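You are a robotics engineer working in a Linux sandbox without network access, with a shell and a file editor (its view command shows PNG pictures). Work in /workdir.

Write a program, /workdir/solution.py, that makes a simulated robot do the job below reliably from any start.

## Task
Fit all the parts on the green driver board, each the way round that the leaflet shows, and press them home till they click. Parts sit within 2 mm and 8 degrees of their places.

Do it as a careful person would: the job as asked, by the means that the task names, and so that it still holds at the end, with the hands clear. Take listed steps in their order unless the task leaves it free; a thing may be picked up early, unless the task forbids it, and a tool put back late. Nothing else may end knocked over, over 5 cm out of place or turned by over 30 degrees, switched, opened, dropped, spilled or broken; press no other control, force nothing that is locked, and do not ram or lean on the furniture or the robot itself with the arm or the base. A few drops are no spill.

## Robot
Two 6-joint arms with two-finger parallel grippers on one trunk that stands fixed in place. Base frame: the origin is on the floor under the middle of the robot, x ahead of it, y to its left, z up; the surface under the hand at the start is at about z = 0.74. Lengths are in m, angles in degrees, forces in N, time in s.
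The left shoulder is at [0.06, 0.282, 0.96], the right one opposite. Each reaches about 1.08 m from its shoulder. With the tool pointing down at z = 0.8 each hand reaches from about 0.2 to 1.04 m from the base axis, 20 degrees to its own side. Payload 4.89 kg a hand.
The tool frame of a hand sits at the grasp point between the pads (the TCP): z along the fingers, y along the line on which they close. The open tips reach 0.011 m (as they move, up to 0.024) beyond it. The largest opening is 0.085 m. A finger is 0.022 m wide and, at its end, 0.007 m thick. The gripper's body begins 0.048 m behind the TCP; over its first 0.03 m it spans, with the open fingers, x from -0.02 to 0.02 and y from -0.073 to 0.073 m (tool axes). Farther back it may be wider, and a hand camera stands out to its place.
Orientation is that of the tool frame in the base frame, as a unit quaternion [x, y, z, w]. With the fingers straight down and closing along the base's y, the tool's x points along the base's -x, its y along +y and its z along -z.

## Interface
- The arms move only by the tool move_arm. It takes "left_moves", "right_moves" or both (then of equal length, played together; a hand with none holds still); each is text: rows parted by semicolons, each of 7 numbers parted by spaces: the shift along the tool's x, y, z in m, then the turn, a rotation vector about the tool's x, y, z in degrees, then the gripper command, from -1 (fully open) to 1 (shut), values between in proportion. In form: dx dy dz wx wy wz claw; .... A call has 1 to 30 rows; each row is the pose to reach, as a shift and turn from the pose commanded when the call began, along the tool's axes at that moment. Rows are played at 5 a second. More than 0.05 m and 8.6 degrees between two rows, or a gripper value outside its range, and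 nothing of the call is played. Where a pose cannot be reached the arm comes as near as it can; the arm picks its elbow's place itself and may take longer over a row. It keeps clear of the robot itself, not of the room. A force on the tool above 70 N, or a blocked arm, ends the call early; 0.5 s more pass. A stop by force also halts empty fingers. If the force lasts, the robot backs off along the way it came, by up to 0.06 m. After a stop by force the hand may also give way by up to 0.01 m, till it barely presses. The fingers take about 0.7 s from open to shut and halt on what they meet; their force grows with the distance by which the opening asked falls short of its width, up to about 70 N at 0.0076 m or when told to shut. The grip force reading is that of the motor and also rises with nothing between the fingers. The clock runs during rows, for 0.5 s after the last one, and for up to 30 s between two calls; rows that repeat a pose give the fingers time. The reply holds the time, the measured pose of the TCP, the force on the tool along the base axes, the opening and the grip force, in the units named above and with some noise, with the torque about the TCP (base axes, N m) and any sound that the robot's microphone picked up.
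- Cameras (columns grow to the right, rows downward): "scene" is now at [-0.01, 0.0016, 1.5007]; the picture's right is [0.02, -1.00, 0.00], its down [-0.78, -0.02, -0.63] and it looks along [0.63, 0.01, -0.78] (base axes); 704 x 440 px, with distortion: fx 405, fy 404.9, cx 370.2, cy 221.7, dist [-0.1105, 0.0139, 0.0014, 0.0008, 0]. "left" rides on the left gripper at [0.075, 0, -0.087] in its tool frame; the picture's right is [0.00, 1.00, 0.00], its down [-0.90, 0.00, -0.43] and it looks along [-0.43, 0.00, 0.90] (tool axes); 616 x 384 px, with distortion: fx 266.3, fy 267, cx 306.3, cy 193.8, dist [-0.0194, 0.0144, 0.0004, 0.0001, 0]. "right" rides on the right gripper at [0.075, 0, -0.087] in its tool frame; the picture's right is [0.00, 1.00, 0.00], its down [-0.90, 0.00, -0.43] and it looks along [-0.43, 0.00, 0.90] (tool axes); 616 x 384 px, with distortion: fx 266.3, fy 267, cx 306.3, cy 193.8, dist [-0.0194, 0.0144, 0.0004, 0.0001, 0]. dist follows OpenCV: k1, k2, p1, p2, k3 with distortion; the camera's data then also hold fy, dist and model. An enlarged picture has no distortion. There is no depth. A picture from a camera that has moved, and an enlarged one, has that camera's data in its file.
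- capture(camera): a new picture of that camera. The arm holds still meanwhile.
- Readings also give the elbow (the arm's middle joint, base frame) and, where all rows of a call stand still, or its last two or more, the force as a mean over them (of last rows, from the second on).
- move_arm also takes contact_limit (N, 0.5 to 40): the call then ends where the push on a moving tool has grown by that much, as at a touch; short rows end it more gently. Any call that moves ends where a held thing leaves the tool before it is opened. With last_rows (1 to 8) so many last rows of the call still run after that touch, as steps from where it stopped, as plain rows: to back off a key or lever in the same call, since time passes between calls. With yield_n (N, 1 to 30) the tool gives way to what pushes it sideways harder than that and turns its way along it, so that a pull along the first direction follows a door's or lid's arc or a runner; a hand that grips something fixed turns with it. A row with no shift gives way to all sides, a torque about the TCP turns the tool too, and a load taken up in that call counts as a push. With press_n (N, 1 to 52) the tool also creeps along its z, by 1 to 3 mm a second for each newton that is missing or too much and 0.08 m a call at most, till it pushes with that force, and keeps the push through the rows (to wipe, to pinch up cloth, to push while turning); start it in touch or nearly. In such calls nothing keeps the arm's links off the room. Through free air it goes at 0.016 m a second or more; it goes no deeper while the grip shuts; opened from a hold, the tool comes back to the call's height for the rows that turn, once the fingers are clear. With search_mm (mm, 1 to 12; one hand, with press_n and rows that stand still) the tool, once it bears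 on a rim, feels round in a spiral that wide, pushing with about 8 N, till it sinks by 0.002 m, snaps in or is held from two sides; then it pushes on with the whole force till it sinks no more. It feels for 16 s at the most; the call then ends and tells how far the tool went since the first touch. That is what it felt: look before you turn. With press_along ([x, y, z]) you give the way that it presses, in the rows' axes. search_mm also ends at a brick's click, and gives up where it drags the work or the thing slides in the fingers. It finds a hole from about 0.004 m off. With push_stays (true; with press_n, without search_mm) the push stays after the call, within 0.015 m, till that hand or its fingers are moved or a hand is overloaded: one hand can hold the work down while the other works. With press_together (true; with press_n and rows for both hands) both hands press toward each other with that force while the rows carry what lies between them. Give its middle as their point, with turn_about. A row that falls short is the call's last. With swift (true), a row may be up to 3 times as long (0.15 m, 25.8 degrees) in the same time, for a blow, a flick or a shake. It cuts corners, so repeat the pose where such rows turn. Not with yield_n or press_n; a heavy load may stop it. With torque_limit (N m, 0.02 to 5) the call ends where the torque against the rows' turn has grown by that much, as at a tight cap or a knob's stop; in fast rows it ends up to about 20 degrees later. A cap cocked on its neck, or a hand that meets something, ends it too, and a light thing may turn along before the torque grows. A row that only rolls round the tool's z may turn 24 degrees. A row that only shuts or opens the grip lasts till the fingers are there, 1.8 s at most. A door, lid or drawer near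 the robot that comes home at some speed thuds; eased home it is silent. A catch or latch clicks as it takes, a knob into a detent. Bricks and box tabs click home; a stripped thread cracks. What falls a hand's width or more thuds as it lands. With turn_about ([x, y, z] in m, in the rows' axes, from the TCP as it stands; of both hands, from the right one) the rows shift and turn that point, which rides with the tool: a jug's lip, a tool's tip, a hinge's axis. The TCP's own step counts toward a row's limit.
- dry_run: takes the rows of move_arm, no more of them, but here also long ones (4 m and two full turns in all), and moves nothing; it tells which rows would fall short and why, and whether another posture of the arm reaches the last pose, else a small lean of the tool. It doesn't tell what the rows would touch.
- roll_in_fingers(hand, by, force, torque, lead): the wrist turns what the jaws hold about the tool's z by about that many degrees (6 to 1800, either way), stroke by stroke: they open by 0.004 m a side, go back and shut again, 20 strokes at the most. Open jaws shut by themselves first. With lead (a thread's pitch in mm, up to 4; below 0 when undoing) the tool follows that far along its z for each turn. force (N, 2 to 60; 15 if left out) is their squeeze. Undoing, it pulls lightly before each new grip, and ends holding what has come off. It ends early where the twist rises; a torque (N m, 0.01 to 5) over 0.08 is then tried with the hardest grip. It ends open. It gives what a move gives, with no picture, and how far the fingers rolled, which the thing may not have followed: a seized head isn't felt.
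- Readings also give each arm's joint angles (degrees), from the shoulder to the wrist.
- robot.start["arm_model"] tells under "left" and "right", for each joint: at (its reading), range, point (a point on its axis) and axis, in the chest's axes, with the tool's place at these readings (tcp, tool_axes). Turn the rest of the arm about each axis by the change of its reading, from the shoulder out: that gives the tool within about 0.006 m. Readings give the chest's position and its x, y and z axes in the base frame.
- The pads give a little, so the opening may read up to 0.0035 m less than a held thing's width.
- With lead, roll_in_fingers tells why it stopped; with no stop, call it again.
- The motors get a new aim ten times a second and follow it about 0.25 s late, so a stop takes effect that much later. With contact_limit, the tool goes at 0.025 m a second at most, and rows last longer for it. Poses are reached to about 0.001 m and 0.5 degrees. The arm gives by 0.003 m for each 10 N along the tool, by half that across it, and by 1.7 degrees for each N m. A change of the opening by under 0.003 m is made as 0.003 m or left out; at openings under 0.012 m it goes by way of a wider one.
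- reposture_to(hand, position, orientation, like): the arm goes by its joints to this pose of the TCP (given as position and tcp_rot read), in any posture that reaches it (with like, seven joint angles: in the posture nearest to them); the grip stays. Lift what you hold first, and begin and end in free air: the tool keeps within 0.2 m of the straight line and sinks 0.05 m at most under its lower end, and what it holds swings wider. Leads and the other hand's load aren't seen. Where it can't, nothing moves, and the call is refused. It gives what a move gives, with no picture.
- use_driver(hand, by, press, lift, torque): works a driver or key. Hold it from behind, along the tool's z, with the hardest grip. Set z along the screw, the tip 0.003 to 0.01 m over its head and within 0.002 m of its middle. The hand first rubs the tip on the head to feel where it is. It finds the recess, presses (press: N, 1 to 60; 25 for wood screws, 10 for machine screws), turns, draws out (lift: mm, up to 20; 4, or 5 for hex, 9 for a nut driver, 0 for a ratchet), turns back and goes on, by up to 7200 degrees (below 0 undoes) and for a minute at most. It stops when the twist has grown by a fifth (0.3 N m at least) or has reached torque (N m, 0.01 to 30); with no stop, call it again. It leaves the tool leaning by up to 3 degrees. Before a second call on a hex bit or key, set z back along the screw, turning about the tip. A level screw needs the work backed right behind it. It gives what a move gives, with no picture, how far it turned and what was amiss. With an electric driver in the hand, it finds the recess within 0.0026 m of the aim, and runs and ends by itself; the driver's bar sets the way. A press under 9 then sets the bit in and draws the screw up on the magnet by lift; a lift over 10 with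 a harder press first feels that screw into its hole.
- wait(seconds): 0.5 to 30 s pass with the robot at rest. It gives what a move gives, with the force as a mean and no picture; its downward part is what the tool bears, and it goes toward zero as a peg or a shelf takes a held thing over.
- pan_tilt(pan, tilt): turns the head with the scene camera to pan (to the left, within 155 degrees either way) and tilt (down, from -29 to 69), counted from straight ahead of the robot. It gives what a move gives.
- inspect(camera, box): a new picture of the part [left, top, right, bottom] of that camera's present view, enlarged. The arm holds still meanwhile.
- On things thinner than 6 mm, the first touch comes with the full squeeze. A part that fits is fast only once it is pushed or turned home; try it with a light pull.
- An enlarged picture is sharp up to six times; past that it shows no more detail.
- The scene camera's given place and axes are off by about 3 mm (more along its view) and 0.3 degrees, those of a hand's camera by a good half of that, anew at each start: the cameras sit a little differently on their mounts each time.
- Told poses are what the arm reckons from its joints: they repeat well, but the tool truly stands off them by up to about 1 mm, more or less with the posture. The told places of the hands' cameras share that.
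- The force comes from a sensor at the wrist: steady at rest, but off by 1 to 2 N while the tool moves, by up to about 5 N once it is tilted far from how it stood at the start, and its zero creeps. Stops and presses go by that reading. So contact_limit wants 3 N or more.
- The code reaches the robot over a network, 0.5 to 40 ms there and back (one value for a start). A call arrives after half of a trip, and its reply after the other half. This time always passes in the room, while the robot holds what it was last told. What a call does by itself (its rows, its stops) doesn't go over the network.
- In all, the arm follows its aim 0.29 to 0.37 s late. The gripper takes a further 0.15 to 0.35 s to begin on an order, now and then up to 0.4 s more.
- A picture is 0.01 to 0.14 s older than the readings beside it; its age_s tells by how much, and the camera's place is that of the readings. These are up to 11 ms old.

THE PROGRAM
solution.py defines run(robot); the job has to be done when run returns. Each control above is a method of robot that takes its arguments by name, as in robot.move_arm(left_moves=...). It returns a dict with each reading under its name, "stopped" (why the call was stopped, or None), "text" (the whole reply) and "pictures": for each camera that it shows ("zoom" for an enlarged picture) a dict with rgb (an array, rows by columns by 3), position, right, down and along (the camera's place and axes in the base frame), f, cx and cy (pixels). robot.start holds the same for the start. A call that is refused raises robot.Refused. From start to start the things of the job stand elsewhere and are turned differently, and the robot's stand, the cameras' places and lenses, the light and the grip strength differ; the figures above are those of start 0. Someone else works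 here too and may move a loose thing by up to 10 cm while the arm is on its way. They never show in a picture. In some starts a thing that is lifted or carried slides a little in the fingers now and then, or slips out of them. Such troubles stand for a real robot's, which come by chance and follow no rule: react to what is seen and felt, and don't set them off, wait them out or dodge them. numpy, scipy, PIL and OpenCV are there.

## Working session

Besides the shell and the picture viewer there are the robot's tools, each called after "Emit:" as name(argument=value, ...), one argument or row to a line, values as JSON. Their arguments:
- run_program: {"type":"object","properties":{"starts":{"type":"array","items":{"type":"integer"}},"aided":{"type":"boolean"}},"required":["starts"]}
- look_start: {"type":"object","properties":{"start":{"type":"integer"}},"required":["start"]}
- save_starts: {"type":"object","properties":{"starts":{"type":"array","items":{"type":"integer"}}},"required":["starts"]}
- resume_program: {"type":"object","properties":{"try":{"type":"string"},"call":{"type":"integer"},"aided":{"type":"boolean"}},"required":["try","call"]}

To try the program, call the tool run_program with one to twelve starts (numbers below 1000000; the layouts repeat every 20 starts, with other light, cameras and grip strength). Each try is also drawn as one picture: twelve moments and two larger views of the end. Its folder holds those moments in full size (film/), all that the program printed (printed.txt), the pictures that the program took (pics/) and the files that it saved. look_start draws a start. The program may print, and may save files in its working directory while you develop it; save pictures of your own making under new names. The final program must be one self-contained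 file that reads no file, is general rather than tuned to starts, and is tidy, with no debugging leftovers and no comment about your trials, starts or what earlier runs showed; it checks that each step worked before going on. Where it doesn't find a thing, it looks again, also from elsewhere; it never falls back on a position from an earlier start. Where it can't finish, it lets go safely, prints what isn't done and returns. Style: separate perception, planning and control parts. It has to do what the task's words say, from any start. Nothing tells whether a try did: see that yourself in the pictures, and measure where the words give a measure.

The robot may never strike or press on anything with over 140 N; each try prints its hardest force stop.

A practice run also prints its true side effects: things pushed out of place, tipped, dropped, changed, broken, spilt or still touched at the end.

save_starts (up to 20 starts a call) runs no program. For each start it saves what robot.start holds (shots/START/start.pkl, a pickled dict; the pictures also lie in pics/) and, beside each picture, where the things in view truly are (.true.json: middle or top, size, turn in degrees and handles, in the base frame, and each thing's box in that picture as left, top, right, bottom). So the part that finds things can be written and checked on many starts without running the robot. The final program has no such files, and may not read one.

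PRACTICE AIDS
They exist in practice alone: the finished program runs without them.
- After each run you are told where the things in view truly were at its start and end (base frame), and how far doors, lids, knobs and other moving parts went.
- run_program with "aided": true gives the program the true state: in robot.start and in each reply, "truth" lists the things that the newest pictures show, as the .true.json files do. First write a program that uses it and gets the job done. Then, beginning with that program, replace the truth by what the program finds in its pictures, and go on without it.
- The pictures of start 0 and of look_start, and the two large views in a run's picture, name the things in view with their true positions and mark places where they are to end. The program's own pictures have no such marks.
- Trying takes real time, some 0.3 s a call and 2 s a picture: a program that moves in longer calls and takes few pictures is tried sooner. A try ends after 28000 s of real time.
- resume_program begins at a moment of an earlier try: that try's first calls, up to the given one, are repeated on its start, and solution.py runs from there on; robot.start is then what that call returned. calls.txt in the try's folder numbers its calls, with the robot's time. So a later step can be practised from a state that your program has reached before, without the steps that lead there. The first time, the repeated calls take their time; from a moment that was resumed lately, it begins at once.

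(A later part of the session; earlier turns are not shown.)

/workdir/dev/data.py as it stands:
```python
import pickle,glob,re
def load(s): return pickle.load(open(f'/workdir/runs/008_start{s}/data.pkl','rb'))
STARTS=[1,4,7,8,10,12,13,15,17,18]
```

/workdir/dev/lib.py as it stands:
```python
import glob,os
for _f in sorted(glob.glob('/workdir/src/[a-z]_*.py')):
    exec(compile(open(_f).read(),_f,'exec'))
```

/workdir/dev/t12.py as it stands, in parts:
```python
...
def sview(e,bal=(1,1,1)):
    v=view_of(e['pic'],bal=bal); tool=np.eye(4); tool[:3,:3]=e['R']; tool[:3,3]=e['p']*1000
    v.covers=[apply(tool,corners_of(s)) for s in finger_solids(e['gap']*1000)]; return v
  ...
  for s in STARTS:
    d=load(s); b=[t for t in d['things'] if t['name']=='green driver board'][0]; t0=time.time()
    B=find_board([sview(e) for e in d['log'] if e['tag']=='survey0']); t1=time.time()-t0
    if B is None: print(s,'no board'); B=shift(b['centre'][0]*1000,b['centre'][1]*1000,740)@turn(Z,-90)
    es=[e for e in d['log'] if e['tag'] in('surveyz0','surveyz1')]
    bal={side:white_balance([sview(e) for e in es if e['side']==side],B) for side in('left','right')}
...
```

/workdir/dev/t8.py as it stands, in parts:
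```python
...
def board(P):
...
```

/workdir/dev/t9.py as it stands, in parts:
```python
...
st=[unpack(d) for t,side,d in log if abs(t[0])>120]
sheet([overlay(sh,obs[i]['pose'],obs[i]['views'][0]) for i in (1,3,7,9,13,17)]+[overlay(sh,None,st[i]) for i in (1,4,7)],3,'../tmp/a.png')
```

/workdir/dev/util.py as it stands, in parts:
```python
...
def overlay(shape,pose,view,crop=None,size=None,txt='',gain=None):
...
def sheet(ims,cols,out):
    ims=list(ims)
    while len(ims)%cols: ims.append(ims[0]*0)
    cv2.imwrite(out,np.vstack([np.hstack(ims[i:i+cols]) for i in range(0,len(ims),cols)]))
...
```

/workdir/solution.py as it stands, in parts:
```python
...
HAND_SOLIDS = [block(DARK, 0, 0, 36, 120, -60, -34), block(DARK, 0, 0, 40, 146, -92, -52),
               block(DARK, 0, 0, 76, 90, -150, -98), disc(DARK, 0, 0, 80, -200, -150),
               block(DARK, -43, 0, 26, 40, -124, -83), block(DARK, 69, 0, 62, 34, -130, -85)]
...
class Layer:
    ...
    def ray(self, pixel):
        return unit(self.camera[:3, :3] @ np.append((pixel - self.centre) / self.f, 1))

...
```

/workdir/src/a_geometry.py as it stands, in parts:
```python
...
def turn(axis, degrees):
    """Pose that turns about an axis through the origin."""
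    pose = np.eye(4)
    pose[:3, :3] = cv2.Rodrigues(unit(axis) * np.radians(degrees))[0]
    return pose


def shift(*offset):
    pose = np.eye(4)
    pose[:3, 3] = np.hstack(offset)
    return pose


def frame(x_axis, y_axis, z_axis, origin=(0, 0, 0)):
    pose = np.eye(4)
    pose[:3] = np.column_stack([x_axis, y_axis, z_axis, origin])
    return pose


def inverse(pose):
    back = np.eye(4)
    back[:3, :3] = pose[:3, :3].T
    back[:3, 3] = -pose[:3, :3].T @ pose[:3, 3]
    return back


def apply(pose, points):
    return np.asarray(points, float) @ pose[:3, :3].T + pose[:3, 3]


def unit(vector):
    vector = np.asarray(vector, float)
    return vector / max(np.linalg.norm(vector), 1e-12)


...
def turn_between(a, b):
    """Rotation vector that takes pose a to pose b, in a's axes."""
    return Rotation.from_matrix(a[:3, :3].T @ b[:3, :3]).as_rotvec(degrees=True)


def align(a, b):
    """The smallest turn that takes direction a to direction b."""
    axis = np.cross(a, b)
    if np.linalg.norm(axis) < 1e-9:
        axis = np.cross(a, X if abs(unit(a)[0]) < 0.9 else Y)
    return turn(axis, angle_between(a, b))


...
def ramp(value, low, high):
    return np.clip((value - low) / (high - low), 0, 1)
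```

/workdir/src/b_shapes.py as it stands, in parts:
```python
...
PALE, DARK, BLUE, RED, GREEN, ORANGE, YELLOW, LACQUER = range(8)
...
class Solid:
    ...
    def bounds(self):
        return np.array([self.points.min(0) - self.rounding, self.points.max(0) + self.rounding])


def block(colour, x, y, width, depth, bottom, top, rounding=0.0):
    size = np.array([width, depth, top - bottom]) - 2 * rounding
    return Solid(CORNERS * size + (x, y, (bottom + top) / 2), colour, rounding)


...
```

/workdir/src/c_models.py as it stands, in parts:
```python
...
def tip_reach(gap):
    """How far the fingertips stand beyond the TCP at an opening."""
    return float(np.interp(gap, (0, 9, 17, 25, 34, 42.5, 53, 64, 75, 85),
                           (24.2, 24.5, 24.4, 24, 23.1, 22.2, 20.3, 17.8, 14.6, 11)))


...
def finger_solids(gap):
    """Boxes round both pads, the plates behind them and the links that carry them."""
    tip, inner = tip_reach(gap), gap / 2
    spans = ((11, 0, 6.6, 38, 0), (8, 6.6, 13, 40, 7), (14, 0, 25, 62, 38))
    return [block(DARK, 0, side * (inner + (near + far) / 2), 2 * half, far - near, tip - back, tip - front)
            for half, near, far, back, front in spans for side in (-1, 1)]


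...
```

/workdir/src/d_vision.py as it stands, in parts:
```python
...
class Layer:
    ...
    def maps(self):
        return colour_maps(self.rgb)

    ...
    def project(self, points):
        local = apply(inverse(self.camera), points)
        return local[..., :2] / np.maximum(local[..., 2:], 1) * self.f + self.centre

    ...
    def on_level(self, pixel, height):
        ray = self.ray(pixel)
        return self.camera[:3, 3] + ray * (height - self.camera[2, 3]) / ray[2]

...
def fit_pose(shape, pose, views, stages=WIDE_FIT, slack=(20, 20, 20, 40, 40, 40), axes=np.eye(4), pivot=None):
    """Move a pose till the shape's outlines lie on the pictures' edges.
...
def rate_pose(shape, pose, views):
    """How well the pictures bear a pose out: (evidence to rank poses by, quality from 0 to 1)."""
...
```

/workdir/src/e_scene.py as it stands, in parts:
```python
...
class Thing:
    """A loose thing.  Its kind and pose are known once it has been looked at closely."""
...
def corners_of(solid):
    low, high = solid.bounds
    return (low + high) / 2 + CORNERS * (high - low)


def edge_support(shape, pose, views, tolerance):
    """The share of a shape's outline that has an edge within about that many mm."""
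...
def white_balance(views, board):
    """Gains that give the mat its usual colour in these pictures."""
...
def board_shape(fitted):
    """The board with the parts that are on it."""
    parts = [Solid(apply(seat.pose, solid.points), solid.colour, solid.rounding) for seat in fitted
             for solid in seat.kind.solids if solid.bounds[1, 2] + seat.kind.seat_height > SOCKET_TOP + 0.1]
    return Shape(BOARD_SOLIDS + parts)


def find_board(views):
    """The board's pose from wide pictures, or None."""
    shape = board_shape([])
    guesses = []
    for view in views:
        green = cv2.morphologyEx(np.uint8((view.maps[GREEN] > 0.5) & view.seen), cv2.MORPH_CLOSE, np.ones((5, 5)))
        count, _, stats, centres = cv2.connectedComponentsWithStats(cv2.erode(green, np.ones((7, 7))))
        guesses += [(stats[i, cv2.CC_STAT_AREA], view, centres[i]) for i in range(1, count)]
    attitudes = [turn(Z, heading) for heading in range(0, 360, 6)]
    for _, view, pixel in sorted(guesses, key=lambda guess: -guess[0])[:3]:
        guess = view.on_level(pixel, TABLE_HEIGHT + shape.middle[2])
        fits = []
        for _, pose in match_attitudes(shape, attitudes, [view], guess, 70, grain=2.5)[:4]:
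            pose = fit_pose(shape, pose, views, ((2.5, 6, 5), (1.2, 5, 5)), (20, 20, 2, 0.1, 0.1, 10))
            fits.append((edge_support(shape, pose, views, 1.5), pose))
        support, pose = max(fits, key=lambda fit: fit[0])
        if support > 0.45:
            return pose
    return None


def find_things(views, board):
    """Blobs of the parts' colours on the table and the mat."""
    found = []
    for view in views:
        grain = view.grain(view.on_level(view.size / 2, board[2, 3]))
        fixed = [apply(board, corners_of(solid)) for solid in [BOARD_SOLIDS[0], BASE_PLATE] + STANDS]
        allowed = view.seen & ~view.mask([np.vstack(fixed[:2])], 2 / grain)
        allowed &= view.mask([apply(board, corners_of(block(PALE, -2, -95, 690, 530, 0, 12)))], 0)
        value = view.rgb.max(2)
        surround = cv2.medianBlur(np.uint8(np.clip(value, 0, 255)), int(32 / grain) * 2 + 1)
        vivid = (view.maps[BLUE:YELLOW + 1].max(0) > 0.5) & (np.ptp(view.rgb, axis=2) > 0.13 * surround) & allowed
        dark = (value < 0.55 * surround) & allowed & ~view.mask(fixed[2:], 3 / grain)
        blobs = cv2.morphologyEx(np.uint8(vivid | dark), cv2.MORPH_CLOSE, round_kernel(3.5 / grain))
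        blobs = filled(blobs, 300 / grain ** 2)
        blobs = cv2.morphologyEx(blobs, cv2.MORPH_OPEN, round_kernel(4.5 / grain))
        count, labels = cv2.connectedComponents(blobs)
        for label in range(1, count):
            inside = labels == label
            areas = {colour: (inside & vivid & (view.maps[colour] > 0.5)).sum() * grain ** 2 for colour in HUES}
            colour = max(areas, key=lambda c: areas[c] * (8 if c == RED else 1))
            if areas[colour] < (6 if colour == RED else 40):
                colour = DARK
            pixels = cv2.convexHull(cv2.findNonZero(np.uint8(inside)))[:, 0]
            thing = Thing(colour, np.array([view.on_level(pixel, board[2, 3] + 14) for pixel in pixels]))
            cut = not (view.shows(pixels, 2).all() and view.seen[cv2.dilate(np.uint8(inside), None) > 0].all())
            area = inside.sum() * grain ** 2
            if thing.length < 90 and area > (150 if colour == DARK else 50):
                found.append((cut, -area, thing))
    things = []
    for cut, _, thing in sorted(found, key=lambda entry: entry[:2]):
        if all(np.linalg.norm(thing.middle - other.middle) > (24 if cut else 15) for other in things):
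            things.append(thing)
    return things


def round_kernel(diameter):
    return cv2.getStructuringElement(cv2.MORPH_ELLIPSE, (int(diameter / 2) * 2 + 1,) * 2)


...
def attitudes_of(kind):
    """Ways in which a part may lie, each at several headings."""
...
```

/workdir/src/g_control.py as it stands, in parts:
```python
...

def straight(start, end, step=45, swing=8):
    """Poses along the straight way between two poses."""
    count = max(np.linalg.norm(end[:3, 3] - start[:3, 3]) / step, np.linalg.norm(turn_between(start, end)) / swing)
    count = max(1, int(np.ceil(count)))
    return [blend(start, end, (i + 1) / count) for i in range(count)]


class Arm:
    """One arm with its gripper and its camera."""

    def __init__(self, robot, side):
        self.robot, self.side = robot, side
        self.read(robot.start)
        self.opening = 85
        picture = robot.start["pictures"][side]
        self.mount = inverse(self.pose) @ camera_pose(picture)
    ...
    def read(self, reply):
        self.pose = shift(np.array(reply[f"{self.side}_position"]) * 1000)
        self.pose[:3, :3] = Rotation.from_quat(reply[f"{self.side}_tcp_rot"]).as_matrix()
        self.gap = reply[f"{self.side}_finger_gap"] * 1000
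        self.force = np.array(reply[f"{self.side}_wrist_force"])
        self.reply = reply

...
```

```bash
cd /workdir/dev && cat > t13.py <<'E'
from t12 import *
ims=[]
sh=board_shape([])
for s in STARTS:
    d=load(s); b=[t for t in d['things'] if t['name']=='green driver board'][0]
    B=shift(b['centre'][0]*1000,b['centre'][1]*1000,740)@turn(Z,-90)
    vs=[sview(e) for e in d['log'] if e['tag']=='survey0']
    out=[]
    for Q in (B,B@turn(Z,180),B@shift(40,0,0)):
        p=fit_pose(sh,Q,vs,((2.5, 6, 5), (1.2, 5, 5)), (20, 20, 2, 0.1, 0.1, 10)); out+=[round(edge_support(sh,p,vs,1.5),2),np.round(rate_pose(sh,p,vs),2),(p-B)[:3,3].round(1)]
    print(s,*out)
    if s in(4,7,17):
        es=[e for e in d['log'] if e['tag'] in('surveyz0',)]
        bal={side:white_balance([sview(e) for e in es if e['side']==side],B) for side in('left','right')}
        for e in es:
            v=sview(e,bal[e['side']]); im=overlay(sh,None,v)[::-1,::-1].copy()
            for t in find_things([v],B):
                px=v.project(t.outline).astype(np.int32); cv2.polylines(im,[px],True,(255,0,255)); cv2.putText(im,str(t.colour),tuple(px[0]),0,.5,(0,0,255))
            im[~v.seen]//=2
            ims.append(cv2.resize(im,(480,300)))
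sheet(ims,4,'../tmp/a.png')
E
time python t13.py
```

```text
1 0.44 [1.407734e+04 5.700000e-01] [-1.5 -1.4 -0.1] 0.25 [1.123821e+04 3.000000e-01] [-1.1 -1.  -0.1] 0.19 [4.25535e+03 2.50000e-01] [ -1.  -47.7  -0.4]
4 0.36 [8.3404e+03 5.7000e-01] [ 0.9 -1.  -1.3] 0.2 [5.04547e+03 3.30000e-01] [ 0.6 -0.3 -0.6] 0.24 [1.94622e+03 2.90000e-01] [  0.  -41.6  -0.2]
7 0.36 [1.383239e+04 5.000000e-01] [-0.2 -0.8 -2. ] 0.14 [1.085655e+04 2.300000e-01] [-0.8 -2.2 -1.1] 0.12 [5.98037e+03 2.00000e-01] [ -1.1 -37.8  -0.2]
8 0.4 [9.16367e+03 5.30000e-01] [-1.   0.2 -1. ] 0.2 [6.48552e+03 2.90000e-01] [-1.5 -0.7  0.1] 0.15 [1.80255e+03 2.00000e-01] [ -1.3 -45.4  -0.1]
10 0.49 [9.13521e+03 5.50000e-01] [ 0.7 -1.5 -0.4] 0.18 [6.58031e+03 3.20000e-01] [ 0.  -1.4 -0.2] 0.22 [3.53434e+03 2.30000e-01] [  0.6 -41.1  -0. ]
12 0.37 [1.912318e+04 5.200000e-01] [-0.  -0.2 -0.9] 0.18 [1.358419e+04 2.500000e-01] [ 0.3  0.3 -0.8] 0.16 [8.20823e+03 2.20000e-01] [  0. -36.   0.]
13 0.4 [1.244497e+04 5.300000e-01] [-0.3 -0.7 -2.4] 0.27 [8.394e+03 3.400e-01] [-1.2  0.2 -1.3] 0.19 [3.54499e+03 2.40000e-01] [ -1.7 -38.4  -0.6]
15 0.44 [1.183592e+04 5.700000e-01] [ 1.7 -0.9 -2.4] 0.29 [8.32694e+03 3.50000e-01] [ 1.2 -0.3 -1.5] 0.24 [3.3803e+03 2.9000e-01] [  0.8 -38.6  -0.7]
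17 0.38 [1.930757e+04 5.200000e-01] [-0.4 -0.5 -1. ] 0.18 [1.373892e+04 2.500000e-01] [-0.5 -1.2 -0.7] 0.14 [8.84285e+03 2.30000e-01] [ -1.1 -37.7  -0.5]
18 0.55 [1.838931e+04 6.500000e-01] [ 0.7 -1.5 -2.6] 0.26 [1.187128e+04 3.200000e-01] [ 0.4 -1.8 -1.6] 0.24 [7.16468e+03 3.00000e-01] [ -0.  -40.8  -1. ]
numpy/_core/fromnumeric.py:3860: RuntimeWarning: Mean of empty slice.
  return _methods._mean(a, axis=axis, dtype=dtype,
numpy/_core/_methods.py:136: RuntimeWarning: invalid value encountered in divide
  ret = um.true_divide(
/workdir/dev/util.py:11: RuntimeWarning: invalid value encountered in cast
  im=view.rgb[:,:,::-1]; im=np.clip(255*(im/max(np.percentile(im,99.5),100))**0.8,0,255).astype(np.uint8).copy()
/workdir/src/e_scene.py:102: RuntimeWarning: invalid value encountered in cast
  surround = cv2.medianBlur(np.uint8(np.clip(value, 0, 255)), int(32 / grain) * 2 + 1)

real	0m5.757s
user	0m5.068s
sys	0m0.481s
```

View /workdir/tmp/a.png

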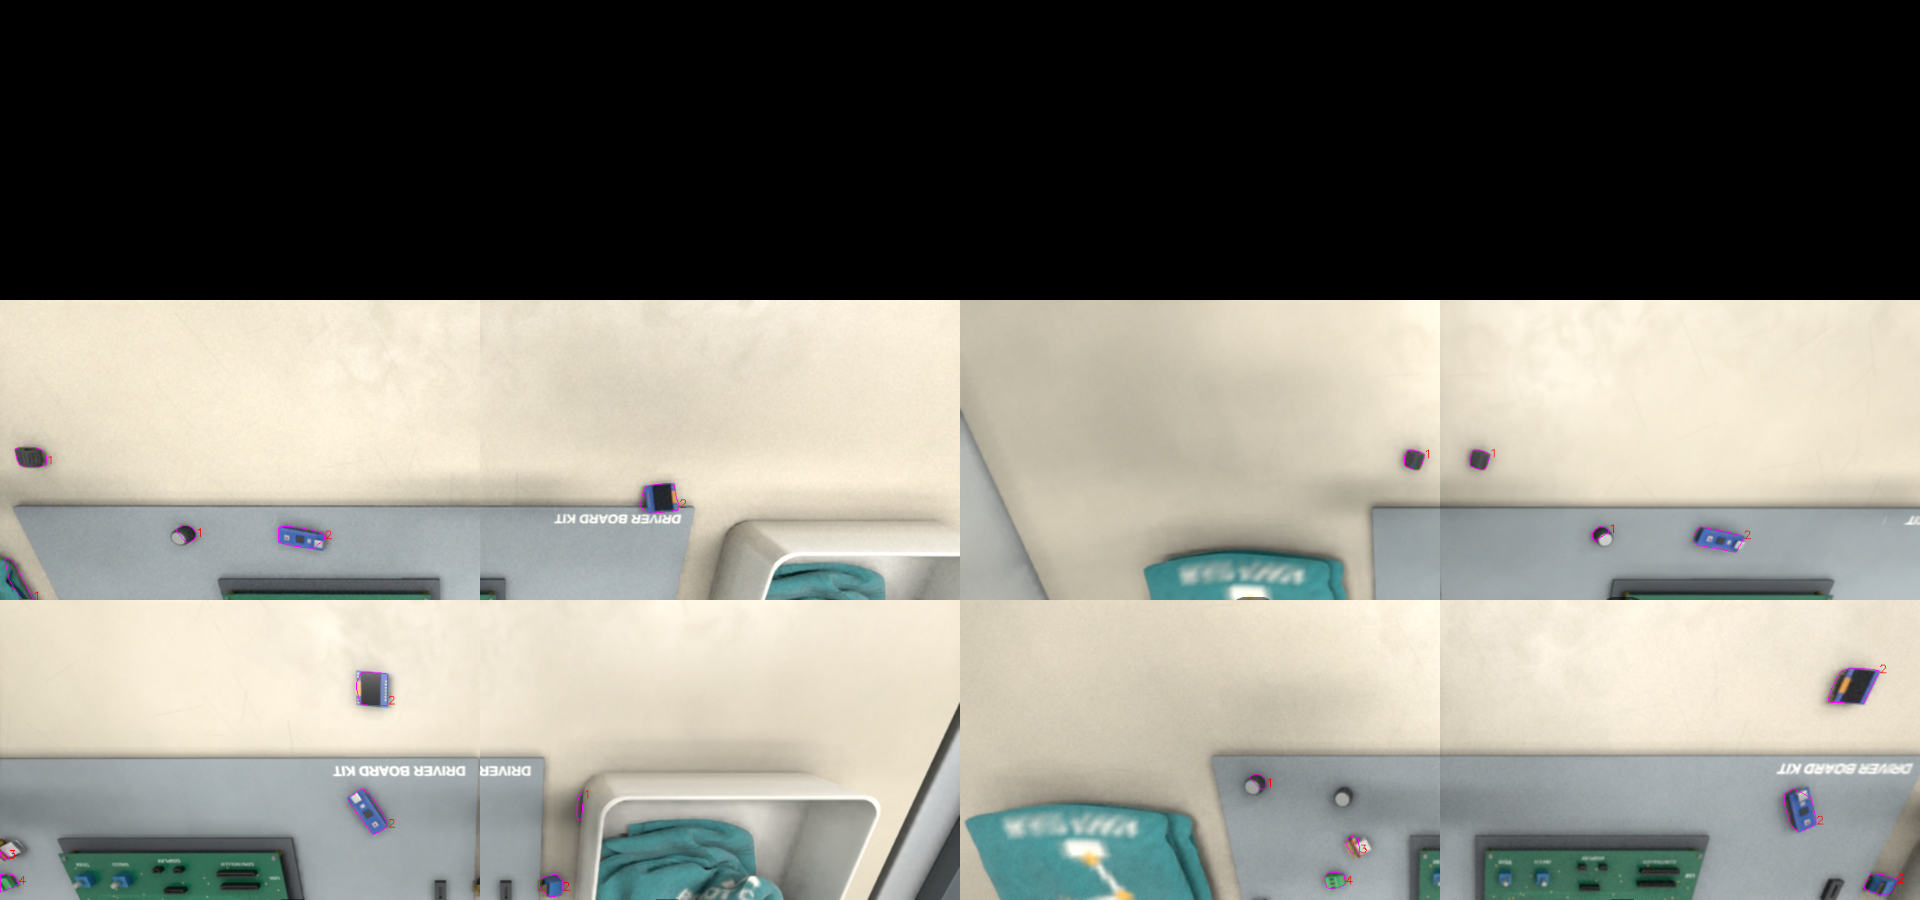

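```bash
cd /workdir && python - <<'E'
s=open('/workdir/src/e_scene.py').read()
s=s.replace('''            fits.append((edge_support(shape, pose, views, 1.5), pose))
        support, pose = max(fits, key=lambda fit: fit[0])
        if support > 0.45:
            return pose''','''            fits.append((*rate_pose(shape, pose, [view]), pose))
        _, quality, pose = max(fits, key=lambda fit: fit[0])
        if quality > 0.42:
            return pose''')
s=s.replace("dark = (value < 0.55 * surround)","dark = (value < 0.68 * surround)").replace("round_kernel(3.5 / grain))","round_kernel(4 / grain))")
s=s.replace('''            thing = Thing(colour, np.array([view.on_level(pixel, board[2, 3] + 14) for pixel in pixels]))
''','''            level = board[2, 3] + 9 + floor_at(board, view.on_level(pixels.mean(0), board[2, 3] + 12))
            thing = Thing(colour, np.array([view.on_level(pixel, level) for pixel in pixels]))
''')
s=s.replace('''            if thing.length < 90 and area > (150 if colour == DARK else 50):
                found.append((cut, -area, thing))''','''            if thing.length < 90 and area > 50 and (colour != DARK or (area > 150 and thing.length < 40)):
                found.append((cut, view.ray(pixels.mean(0))[2], thing))''')
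s=s.replace('''def round_kernel(''','''def floor_at(board, point):
    """Height of the mat or the table under a point, above the table."""
    return MAT_TOP if np.all(np.abs(apply(inverse(board), point)[:2]) < MAT.bounds[1, :2]) else 0


def round_kernel(''')
s=s.replace("block(PALE, -2, -95, 690, 530, 0, 12)","block(PALE, -3, -95, 674, 530, 0, 0)")
open('/workdir/src/e_scene.py','w').write(s)
E
cat > src/f_planning.py <<'E'


# ======================================================================================
# Planning
# ======================================================================================

class Chain:
    """An arm's geometry: a turret, two links in an upright plane and an offset wrist."""

    def __init__(self, start, side):
        model = start["arm_model"][side]
        points = np.array(model["point"]) * 1000 + np.array(start["chest position"]) * 1000
        axes = np.array(model["axis"])
        tcp = np.array(model["tcp"]) * 1000 + np.array(start["chest position"]) * 1000

        def across(a, b):
            return np.linalg.norm(np.cross(points[b] - points[a], axes[1]))

        self.base = points[0]
        self.outward = np.sign(self.base[1])
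        self.upper_arm, self.forearm, self.wrist_link = across(1, 3), across(3, 4), across(4, 6)
        self.offset = (points[6] - points[0]) @ axes[1]
        self.tool_length = (points[5] - tcp) @ -np.array(model["tool_axes"][2])
        self.wrist_link = abs((points[6] - points[5]) @ axes[5])
        self.roll_limit = model["range"][6][1] - 6

    def wrist(self, places, directions):
        """For tools at places, pointing in directions: the wrist, the plane's normal and the wrist link's way."""
        wrist = places - self.tool_length * directions
        flat = wrist[..., :2] - self.base[:2]
        distance = np.maximum(np.linalg.norm(flat, axis=-1), abs(self.offset) + 1)
        heading = np.arctan2(flat[..., 1], flat[..., 0]) - np.arcsin(self.offset / distance)
        normal = np.stack([-np.sin(heading), np.cos(heading), 0 * heading], axis=-1)
        link = np.cross(directions, normal)
        return wrist, normal, link / np.linalg.norm(link, axis=-1, keepdims=True)

    def roll(self, poses):
        _, _, link = self.wrist(poses[..., :3, 3], poses[..., :3, 2])
        return np.degrees(np.arctan2((poses[..., :3, 1] * link).sum(-1), -(poses[..., :3, 0] * link).sum(-1)))

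    def tool(self, place, direction, roll):
        _, _, link = self.wrist(place, direction)
        return frame(-link, np.cross(link, direction), direction, place) @ turn(Z, roll)

    def survey(self, poses):
        """For each tool pose: how much reach is left (negative if out of bounds), and the wrist's joints."""
        wrist, normal, link = self.wrist(poses[:, :3, 3], poses[:, :3, 2])
        joint = wrist - self.wrist_link * link
        forearm_end = joint - self.offset * normal
        stretch = np.linalg.norm(forearm_end - self.base, axis=1)
        spare = np.minimum(self.upper_arm + self.forearm - 8 - stretch, stretch - 230)
        crossing = -self.outward * np.minimum(wrist[:, 1] * self.outward, poses[:, 1, 3] * self.outward) * self.outward
        allowed = (np.abs(self.roll(poses)) < self.roll_limit) & (np.abs((poses[:, :3, 2] * normal).sum(1)) < 0.93)
        allowed &= (np.minimum(wrist[:, 1] * self.outward, poses[:, 1, 3] * self.outward) > -280) & (wrist[:, 0] > 260)
        return np.where(allowed, spare, -1), np.stack([wrist, joint, forearm_end], axis=1)


def surface_points(solid, spacing):
    low, high = solid.bounds
    grid = np.array(np.meshgrid(*[np.linspace(a, b, int(np.ceil((b - a) / spacing)) + 1) for a, b in zip(low, high)]))
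    grid = grid.reshape(3, -1).T
    return grid[(np.isclose(grid, low) | np.isclose(grid, high)).any(1)]


TIGHT, SNUG, ROOMY, WIDE, ARM = range(5)
SIDE_MARGINS = (1.2, 3.5, 6, 12, 62)
TOP_MARGINS = np.array([0.4, 0.4, 2, 3, 62])


@cache
def hand_points(gap):
    """Points on the hand, and for each the margin that it needs."""
    pads, plates, links = np.array(finger_solids(gap)).reshape(3, 2)
    groups = ((pads, 3, TIGHT), (plates, 5, SNUG), (links, 8, ROOMY), (HAND_SOLIDS, 16, WIDE))
    points = [(surface_points(solid, spacing), margin) for solids, spacing, margin in groups for solid in solids]
    return np.vstack([p for p, _ in points]), np.hstack([np.full(len(p), margin) for p, margin in points])


class Terrain:
    """Height maps of all that stands on the table, each widened by a margin."""
    CORNER, SIZE = np.array([0, -900]), np.array([1400, 1800])

    def __init__(self, board, fitted, things):
        solids = [*board_shape(fitted).solids, BASE_PLATE, MAT, *STANDS, *KEEP_OUT]
        outlines = [apply(board, corners_of(solid)) for solid in solids]
        for thing in things:
            if thing.kind:
                outlines += [apply(thing.pose, corners_of(solid)) for solid in thing.kind.solids]
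            else:
                outlines.append(np.vstack([thing.outline + (x, y, 15) for x in (-3, 3) for y in (-3, 3)]))
        self.table = board[2, 3]
        self.maps = np.full((len(SIDE_MARGINS), *self.SIZE), self.table, np.float32)
        for points in sorted(outlines, key=lambda points: points[:, 2].max()):
            hull = cv2.convexHull(np.round((points[:, :2] - self.CORNER)[:, ::-1] * 8).astype(np.int32))
            for heights, margin in zip(self.maps, SIDE_MARGINS):
                cv2.fillConvexPoly(heights, hull, points[:, 2].max(), shift=3)
                cv2.polylines(heights, [hull], True, points[:, 2].max(), round(2 * margin - 0.5), shift=3)

    def height(self, points, margins):
        cells = np.clip(np.rint(points[..., :2] - self.CORNER).astype(np.int32), 0, self.SIZE - 1)
        return self.maps[margins, cells[..., 0], cells[..., 1]]

    def room(self, points, margins):
        """For each set of points, the least height that any has to spare."""
        return (points[..., 2] - self.height(points, margins) - TOP_MARGINS[margins]).min(-1)


def placed(poses, points):
    """The points as each of the poses puts them."""
    return points @ poses[:, :3, :3].transpose(0, 2, 1) + poses[:, None, :3, 3]


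def pose_costs(chain, terrain, poses, gap):
    """What speaks against each tool pose; infinite where it is out of reach or touches something."""
    spare, joints = chain.survey(poses)
    costs = np.where((spare > 0) & (terrain.room(joints, ARM) > 0), ramp(spare, 40, 0), np.inf)
    live = np.flatnonzero(costs < np.inf)
    points, margins = hand_points(round(gap))
    for first in range(0, len(live), 200):
        chosen = live[first:first + 200]
        world = placed(poses[chosen], points)
        fingers, body = margins <= SNUG, margins > SNUG
        room = terrain.room(world[:, body], margins[body])
        touches = (terrain.room(world[:, fingers], margins[fingers]) < 0) | (room < 0)
        cramped = terrain.room(world[:, fingers], margins[fingers] + 1) < -1.7
        costs[chosen] += np.where(touches, np.inf, 0.6 * cramped + 0.6 * ramp(room, 15, 0))
    return costs


@cache
def grips_of(kind):
    """For each of a kind's holds: (hold, tool poses in the part's frame, their costs)."""
    grips = []
    for hold in kind.holds:
        height = hold.top - hold.bottom
        face = np.array([(x, z) for x in np.linspace(-1, 1, 9) * hold.half_length * 8 / 9
                         for z in np.linspace(-0.5, 0.5, 7) * height * 6 / 7])
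        area = 2 * hold.half_length * height
        tip = tip_reach(hold.width)
        centre = shift(*hold.middle, hold.bottom + height / 2) @ turn(Z, hold.heading) @ frame(Y, X, -Z)
        offsets = np.array([(x, 0, z) for x in np.arange(-10, 11, 2) for z in np.append(np.arange(0.5, 7, 0.5), range(7, 17))])
        pad = np.array([(x, 0, tip - z) for x in (-11, 11) for z in (0, 38)])
        poses, costs = [], []
        for lean in range(-175, 181, 5):
            swing = turn(Y, lean)
            points = apply(inverse(swing), np.insert(face, 1, 0, axis=1)) - offsets[:, None]
            beyond = np.maximum(np.stack([np.abs(points[..., 0]) - 7, points[..., 2] + 4]), 0)
            touching = np.hypot(*beyond) < 4
            cover = touching.mean(1) * area / min(area, 120)
            lever = np.linalg.norm(touching @ face, axis=1) / np.maximum(touching.sum(1), 1)
            tools = centre @ swing @ np.array([shift(offset - tip * Z) for offset in offsets])
            keep = (cover > 0.3) & (placed(tools, pad)[..., 2].min(1) > hold.lowest)
            cost = 3 * ramp(cover, 1, 0) ** 2 + 0.1 * lever + 0.03 * np.abs(offsets[:, 0]) + 0.02 * offsets[:, 2]
            poses += [tools[keep], tools[keep] @ turn(Z, 180)]
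            costs += [cost[keep]] * 2
        grips.append((hold, np.vstack(poses), np.hstack(costs) + (0.3 if hold is not kind.holds[0] else 0)))
    return grips


FINGER_PLAY = 6


@cache
def tip_points(gap):
    """A few points on the fingertips, for a first sifting of grips."""
    tip = tip_reach(gap)
    return np.array([(x, side * (gap / 2 + y), tip - z) for side in (-1, 1) for y in (0, 6.6)
                     for x, z in ((-11, 0), (-4, 0), (4, 0), (11, 0), (-11, 7), (11, 7), (-11, 14), (11, 14))])


def lean_of(tools):
    return np.degrees(np.arccos(np.clip(-tools[..., 2, 2], -1, 1)))


def tips_clear(terrain, tools, width):
    """Which tool poses are not too flat and have room for the fingertips, open or shut."""
    clear = lean_of(tools) < 66
    for gap in (width, width + FINGER_PLAY):
        clear[clear] = terrain.room(placed(tools[clear], tip_points(gap)), TIGHT) > 0
    return clear


@dataclass
class Move:
    """Take a part with one arm and bring it to a target pose."""
    side: str
    hold: Hold
    grip: np.ndarray
    target: np.ndarray
    seats: bool
    cost: float


def best_move(chains, terrain, kind, pose, goals, seats, max_lean=66):
    """The cheapest way to bring a part to one of the goals, or None.

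    Each goal is (cost, target poses); its targets differ only in ways that leave the fingertips
    the same room, so the first of them stands for all in sifting the grips.
    """
    best = None
    for hold, grips, grip_costs in grips_of(kind):
        gap = hold.width + FINGER_PLAY
        takeable = np.flatnonzero(tips_clear(terrain, pose @ grips, hold.width))
        for goal_cost, targets in goals:
            tools = targets[0] @ grips[takeable]
            chosen = takeable[tips_clear(terrain, tools, hold.width) & (lean_of(tools) <= max_lean)]
            leans = lean_of(pose @ grips[chosen]), lean_of(targets[0] @ grips[chosen])
            costs = goal_cost + grip_costs[chosen] + sum((lean / 70) ** 2 for lean in leans)
            _, ways = np.unique(np.round(grips[chosen, :3, :3].reshape(-1, 9), 2), axis=0, return_inverse=True)
            few = [i for way in np.unique(ways) for i in sorted(np.flatnonzero(ways == way), key=costs.__getitem__)[:3]]
            chosen, costs = chosen[few], costs[few]
            for side, chain in chains.items():
                totals = costs + pose_costs(chain, terrain, pose @ grips[chosen], gap)
                totals += 0.4 * ramp(-chain.outward * pose[1, 3], -100, 300)
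                for i in np.argsort(totals)[:12]:
                    if totals[i] >= (best.cost if best else np.inf):
                        break
                    tools = targets @ grips[chosen[i]]
                    effort = np.linalg.norm(targets[:, :2, 3] - pose[:2, 3], axis=1) / 1000
                    effort += np.abs(chain.roll(tools) - chain.roll(pose @ grips[chosen[i]])) / 1000
                    ends = totals[i] + effort + pose_costs(chain, terrain, tools, gap)
                    if ends.min() < (best.cost if best else np.inf):
                        best = Move(side, hold, grips[chosen[i]], targets[ends.argmin()], seats, ends.min())
    return best


def resting(kind, up, place, heading):
    """The pose of a part that has an axis up and its lowest point on a place's level, its middle above that."""
    attitude = turn(Z, heading) @ align(up, Z)
    lowest = min(apply(attitude, solid.points)[:, 2].min() - solid.rounding for solid in kind.solids)
    return shift(place[:2] - apply(attitude, kind.shape.middle)[:2], place[2] - lowest) @ attitude


def free_places(board, terrain):
    """Places on the bare table before the mat with nothing near them."""
    places = apply(board, [(x, y, 0) for y in (-215, -265) for x in range(-210, 211, 70)])
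    places = places[places[:, 0] > 370]
    ring = np.array([(r * np.cos(a), r * np.sin(a), 0) for r in (0, 20, 38) for a in np.arange(12) * np.pi / 6])
    return places[terrain.height(places[:, None] + ring, WIDE).max(1) < terrain.table + 1]


def plan_move(chains, terrain, board, kind, pose, seat):
    """The next move that brings a part nearer to its seat, or None."""
    seated = [(0, (board @ seat.pose @ same)[None]) for same in kind.symmetries[::3 if kind is KNOB else 1]]
    move = best_move(chains, terrain, kind, pose, seated, True, 2 if kind.spare_lean else 50)
    places = free_places(board, terrain)
    if move or not len(places):
        return move

    def goal(cost, up):
        return cost, np.array([resting(kind, up, place, heading) for place in places for heading in range(0, 360, 30)])

    upright = [goal(lean / 12, apply(turn(Y, sign * lean), Z)) for lean in kind.spare_lean for sign in {1, -1 if lean else 1}]
    on_side = [goal(0, up) for up in {tuple(np.round(apply(same, unit(side)), 3)) for side in kind.sides
                                      for same in kind.symmetries[:1 if kind is KNOB else None]}]
    return (best_move(chains, terrain, kind, pose, upright, False)
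            or best_move(chains, terrain, kind, pose, on_side, False))


def route(chain, terrain, start, end, gap, load=None):
    """Poses that lead from one tool pose to another, as low as the terrain allows."""
    shares = np.linspace(0, 1, 61)[:, None]
    places = start[:3, 3] + shares * (end[:3, 3] - start[:3, 3])
    directions = start[:3, 2] + shares * (end[:3, 2] - start[:3, 2])
    rolls = chain.roll(start) + shares[:, 0] * (chain.roll(end) - chain.roll(start))
    poses = np.array([chain.tool(place, unit(way), roll) for place, way, roll in zip(places, directions, rolls)])
    points, _ = hand_points(round(gap))
    points = points[::3] if load is None else np.vstack([points[::3], load])
    needed = poses[:, 2, 3] + 6 - np.minimum(terrain.room(placed(poses, points), WIDE),
                                             terrain.room(chain.survey(poses)[1], ARM))
    poses[:, 2, 3] = np.maximum(poses[:, 2, 3], needed.max())
    rows = straight(start, poses[0]) * 1 if poses[0, 2, 3] > start[2, 3] + 1 else []
    rows += rows[-1:]
    last = poses[0]
    for pose, following in zip(poses[1:], poses[2:]):
        if np.linalg.norm(following[:3, 3] - last[:3, 3]) > 46 or np.linalg.norm(turn_between(last, following)) > 8.3:
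            rows += straight(last, pose, 48, 8.4)
            last = pose
    rows += straight(last, poses[-1], 48, 8.4)
    if poses[-1, 2, 3] > end[2, 3] + 1:
        rows += [poses[-1]] + straight(poses[-1], end)
    return rows + [end]


def viewpoints(chains, mounts, terrain, point):
    """An arm and two tool poses, a quarter turn apart, from which its camera has a clear view of a point."""
    options = []
    for side, chain in chains.items():
        for height in (75, 110, 160):
            tools = np.array([shift(point + height * Z) @ turn(Z, heading) @ frame(-X, Y, -Z) @ shift(10, 0, 0)
                              for heading in range(0, 360, 15)])
            cameras = (tools @ mounts[side])[:, :3, 3]
            sight = point + 4 * Z + (cameras - point)[:, None] * np.linspace(0.1, 0.9, 20)[:, None]
            costs = pose_costs(chain, terrain, tools, VIEWING_GAP) + 2 * (terrain.room(sight, ROOMY) < 0)
            rolls = chain.roll(tools)
            costs += np.abs(rolls) / 400 + height / 100 + 0.4 * ramp(-chain.outward * point[1], -100, 300)
            options += [(costs[i] + costs[i - 6], side, tools[i], tools[i - 6]) for i in range(24)
                        if abs(rolls[i] - rolls[i - 6]) < 180]
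    cost, side, *tools = min(options, key=lambda option: option[0])
    return (side, tools) if cost < np.inf else None


VIEWING_GAP = 50
E
python - <<'E'
s=open('/workdir/src/g_control.py').read()
i=s.index('def straight('); j=s.index('class Arm:')
st=s[i:j]; s=s[:i]+s[j:]
open('/workdir/src/g_control.py','w').write(s)
s=open('/workdir/src/f_planning.py').read()
s=s.replace('def route(',st+'def route(')
s=s.replace("        crossing = -self.outward * np.minimum(wrist[:, 1] * self.outward, poses[:, 1, 3] * self.outward) * self.outward\n","")
s=s.replace("self.upper_arm, self.forearm, self.wrist_link = across(1, 3), across(3, 4), across(4, 6)","self.upper_arm, self.forearm = across(1, 3), across(3, 4)")
s=s.replace("straight(start, poses[0]) * 1 if","straight(start, poses[0]) if")
open('/workdir/src/f_planning.py','w').write(s)
E
cd dev && cat > t14.py <<'E'
from util import *
import pickle,time
st=pickle.load(open('../shots/0/start.pkl','rb'))
for side in('left','right'):
    c=Chain(st,side); print({k:np.round(v,1) for k,v in vars(c).items()})
    T=shift(np.array(st[side+'_position'])*1000); T[:3,:3]=Rotation.from_quat(st[side+'_tcp_rot']).as_matrix()
    print(c.roll(T),st[side+'_joint angles'],c.survey(T[None]),c.roll(turn(Z,0)@T@turn(Z,30)), np.abs(c.tool(T[:3,3],T[:3,2],c.roll(T))-T).max())
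for k in KINDS:
    t=time.time(); g=grips_of(k); print(k.name,[len(x[1]) for x in g],round(time.time()-t,2),len(attitudes_of(k)))
print(len(hand_points(20)[0]))
E
python t14.py
```

```text
{'base': array([ 60. , 420.1, 959.9]), 'outward': np.float64(1.0), 'upper_arm': np.float64(425.0), 'forearm': np.float64(392.0), 'offset': np.float64(-134.0), 'tool_length': np.float64(242.1), 'wrist_link': np.float64(100.0), 'roll_limit': np.float64(169.0)}
0.19479118323394048 [-0.2, 4.7, 0.0, 100.9, 105.6, 90.0, -0.2] (array([288.1820348]), array([[[ 572.21582012,  287.8       , 1278.98969582],
        [ 472.20554812,  287.45998834, 1278.78967508],
        [ 471.74984376,  421.4998537 , 1278.78967508]]])) 30.194791183233935 1.1102230246251565e-16
{'base': array([  60. , -419.9,  959.9]), 'outward': np.float64(-1.0), 'upper_arm': np.float64(425.0), 'forearm': np.float64(392.0), 'offset': np.float64(134.1), 'tool_length': np.float64(242.1), 'wrist_link': np.float64(100.1), 'roll_limit': np.float64(169.0)}
17.790113343228715 [17.8, 8.9, 0.0, 88.2, 97.2, 89.9, 17.9] (array([221.98952001]), array([[[ 547.3       , -122.68414374, 1331.17162586],
        [ 452.00229906, -153.26268891, 1331.1104687 ],
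        [ 492.97964304, -280.96813236, 1331.1104687 ]]])) 47.790113343228704 1.1102230246251565e-16
controller [35504, 35816] 0.26 144
driver [2806, 35872, 35704] 0.4 144
display [35544, 35544] 0.27 144
relay [36432, 36432] 0.31 72
fuse [36232, 35816] 0.28 72
green plug [36432, 36432] 0.26 144
orange plug [36432, 36344] 0.26 144
knob [36240, 36240, 36240, 36240] 0.56 26
1592
```

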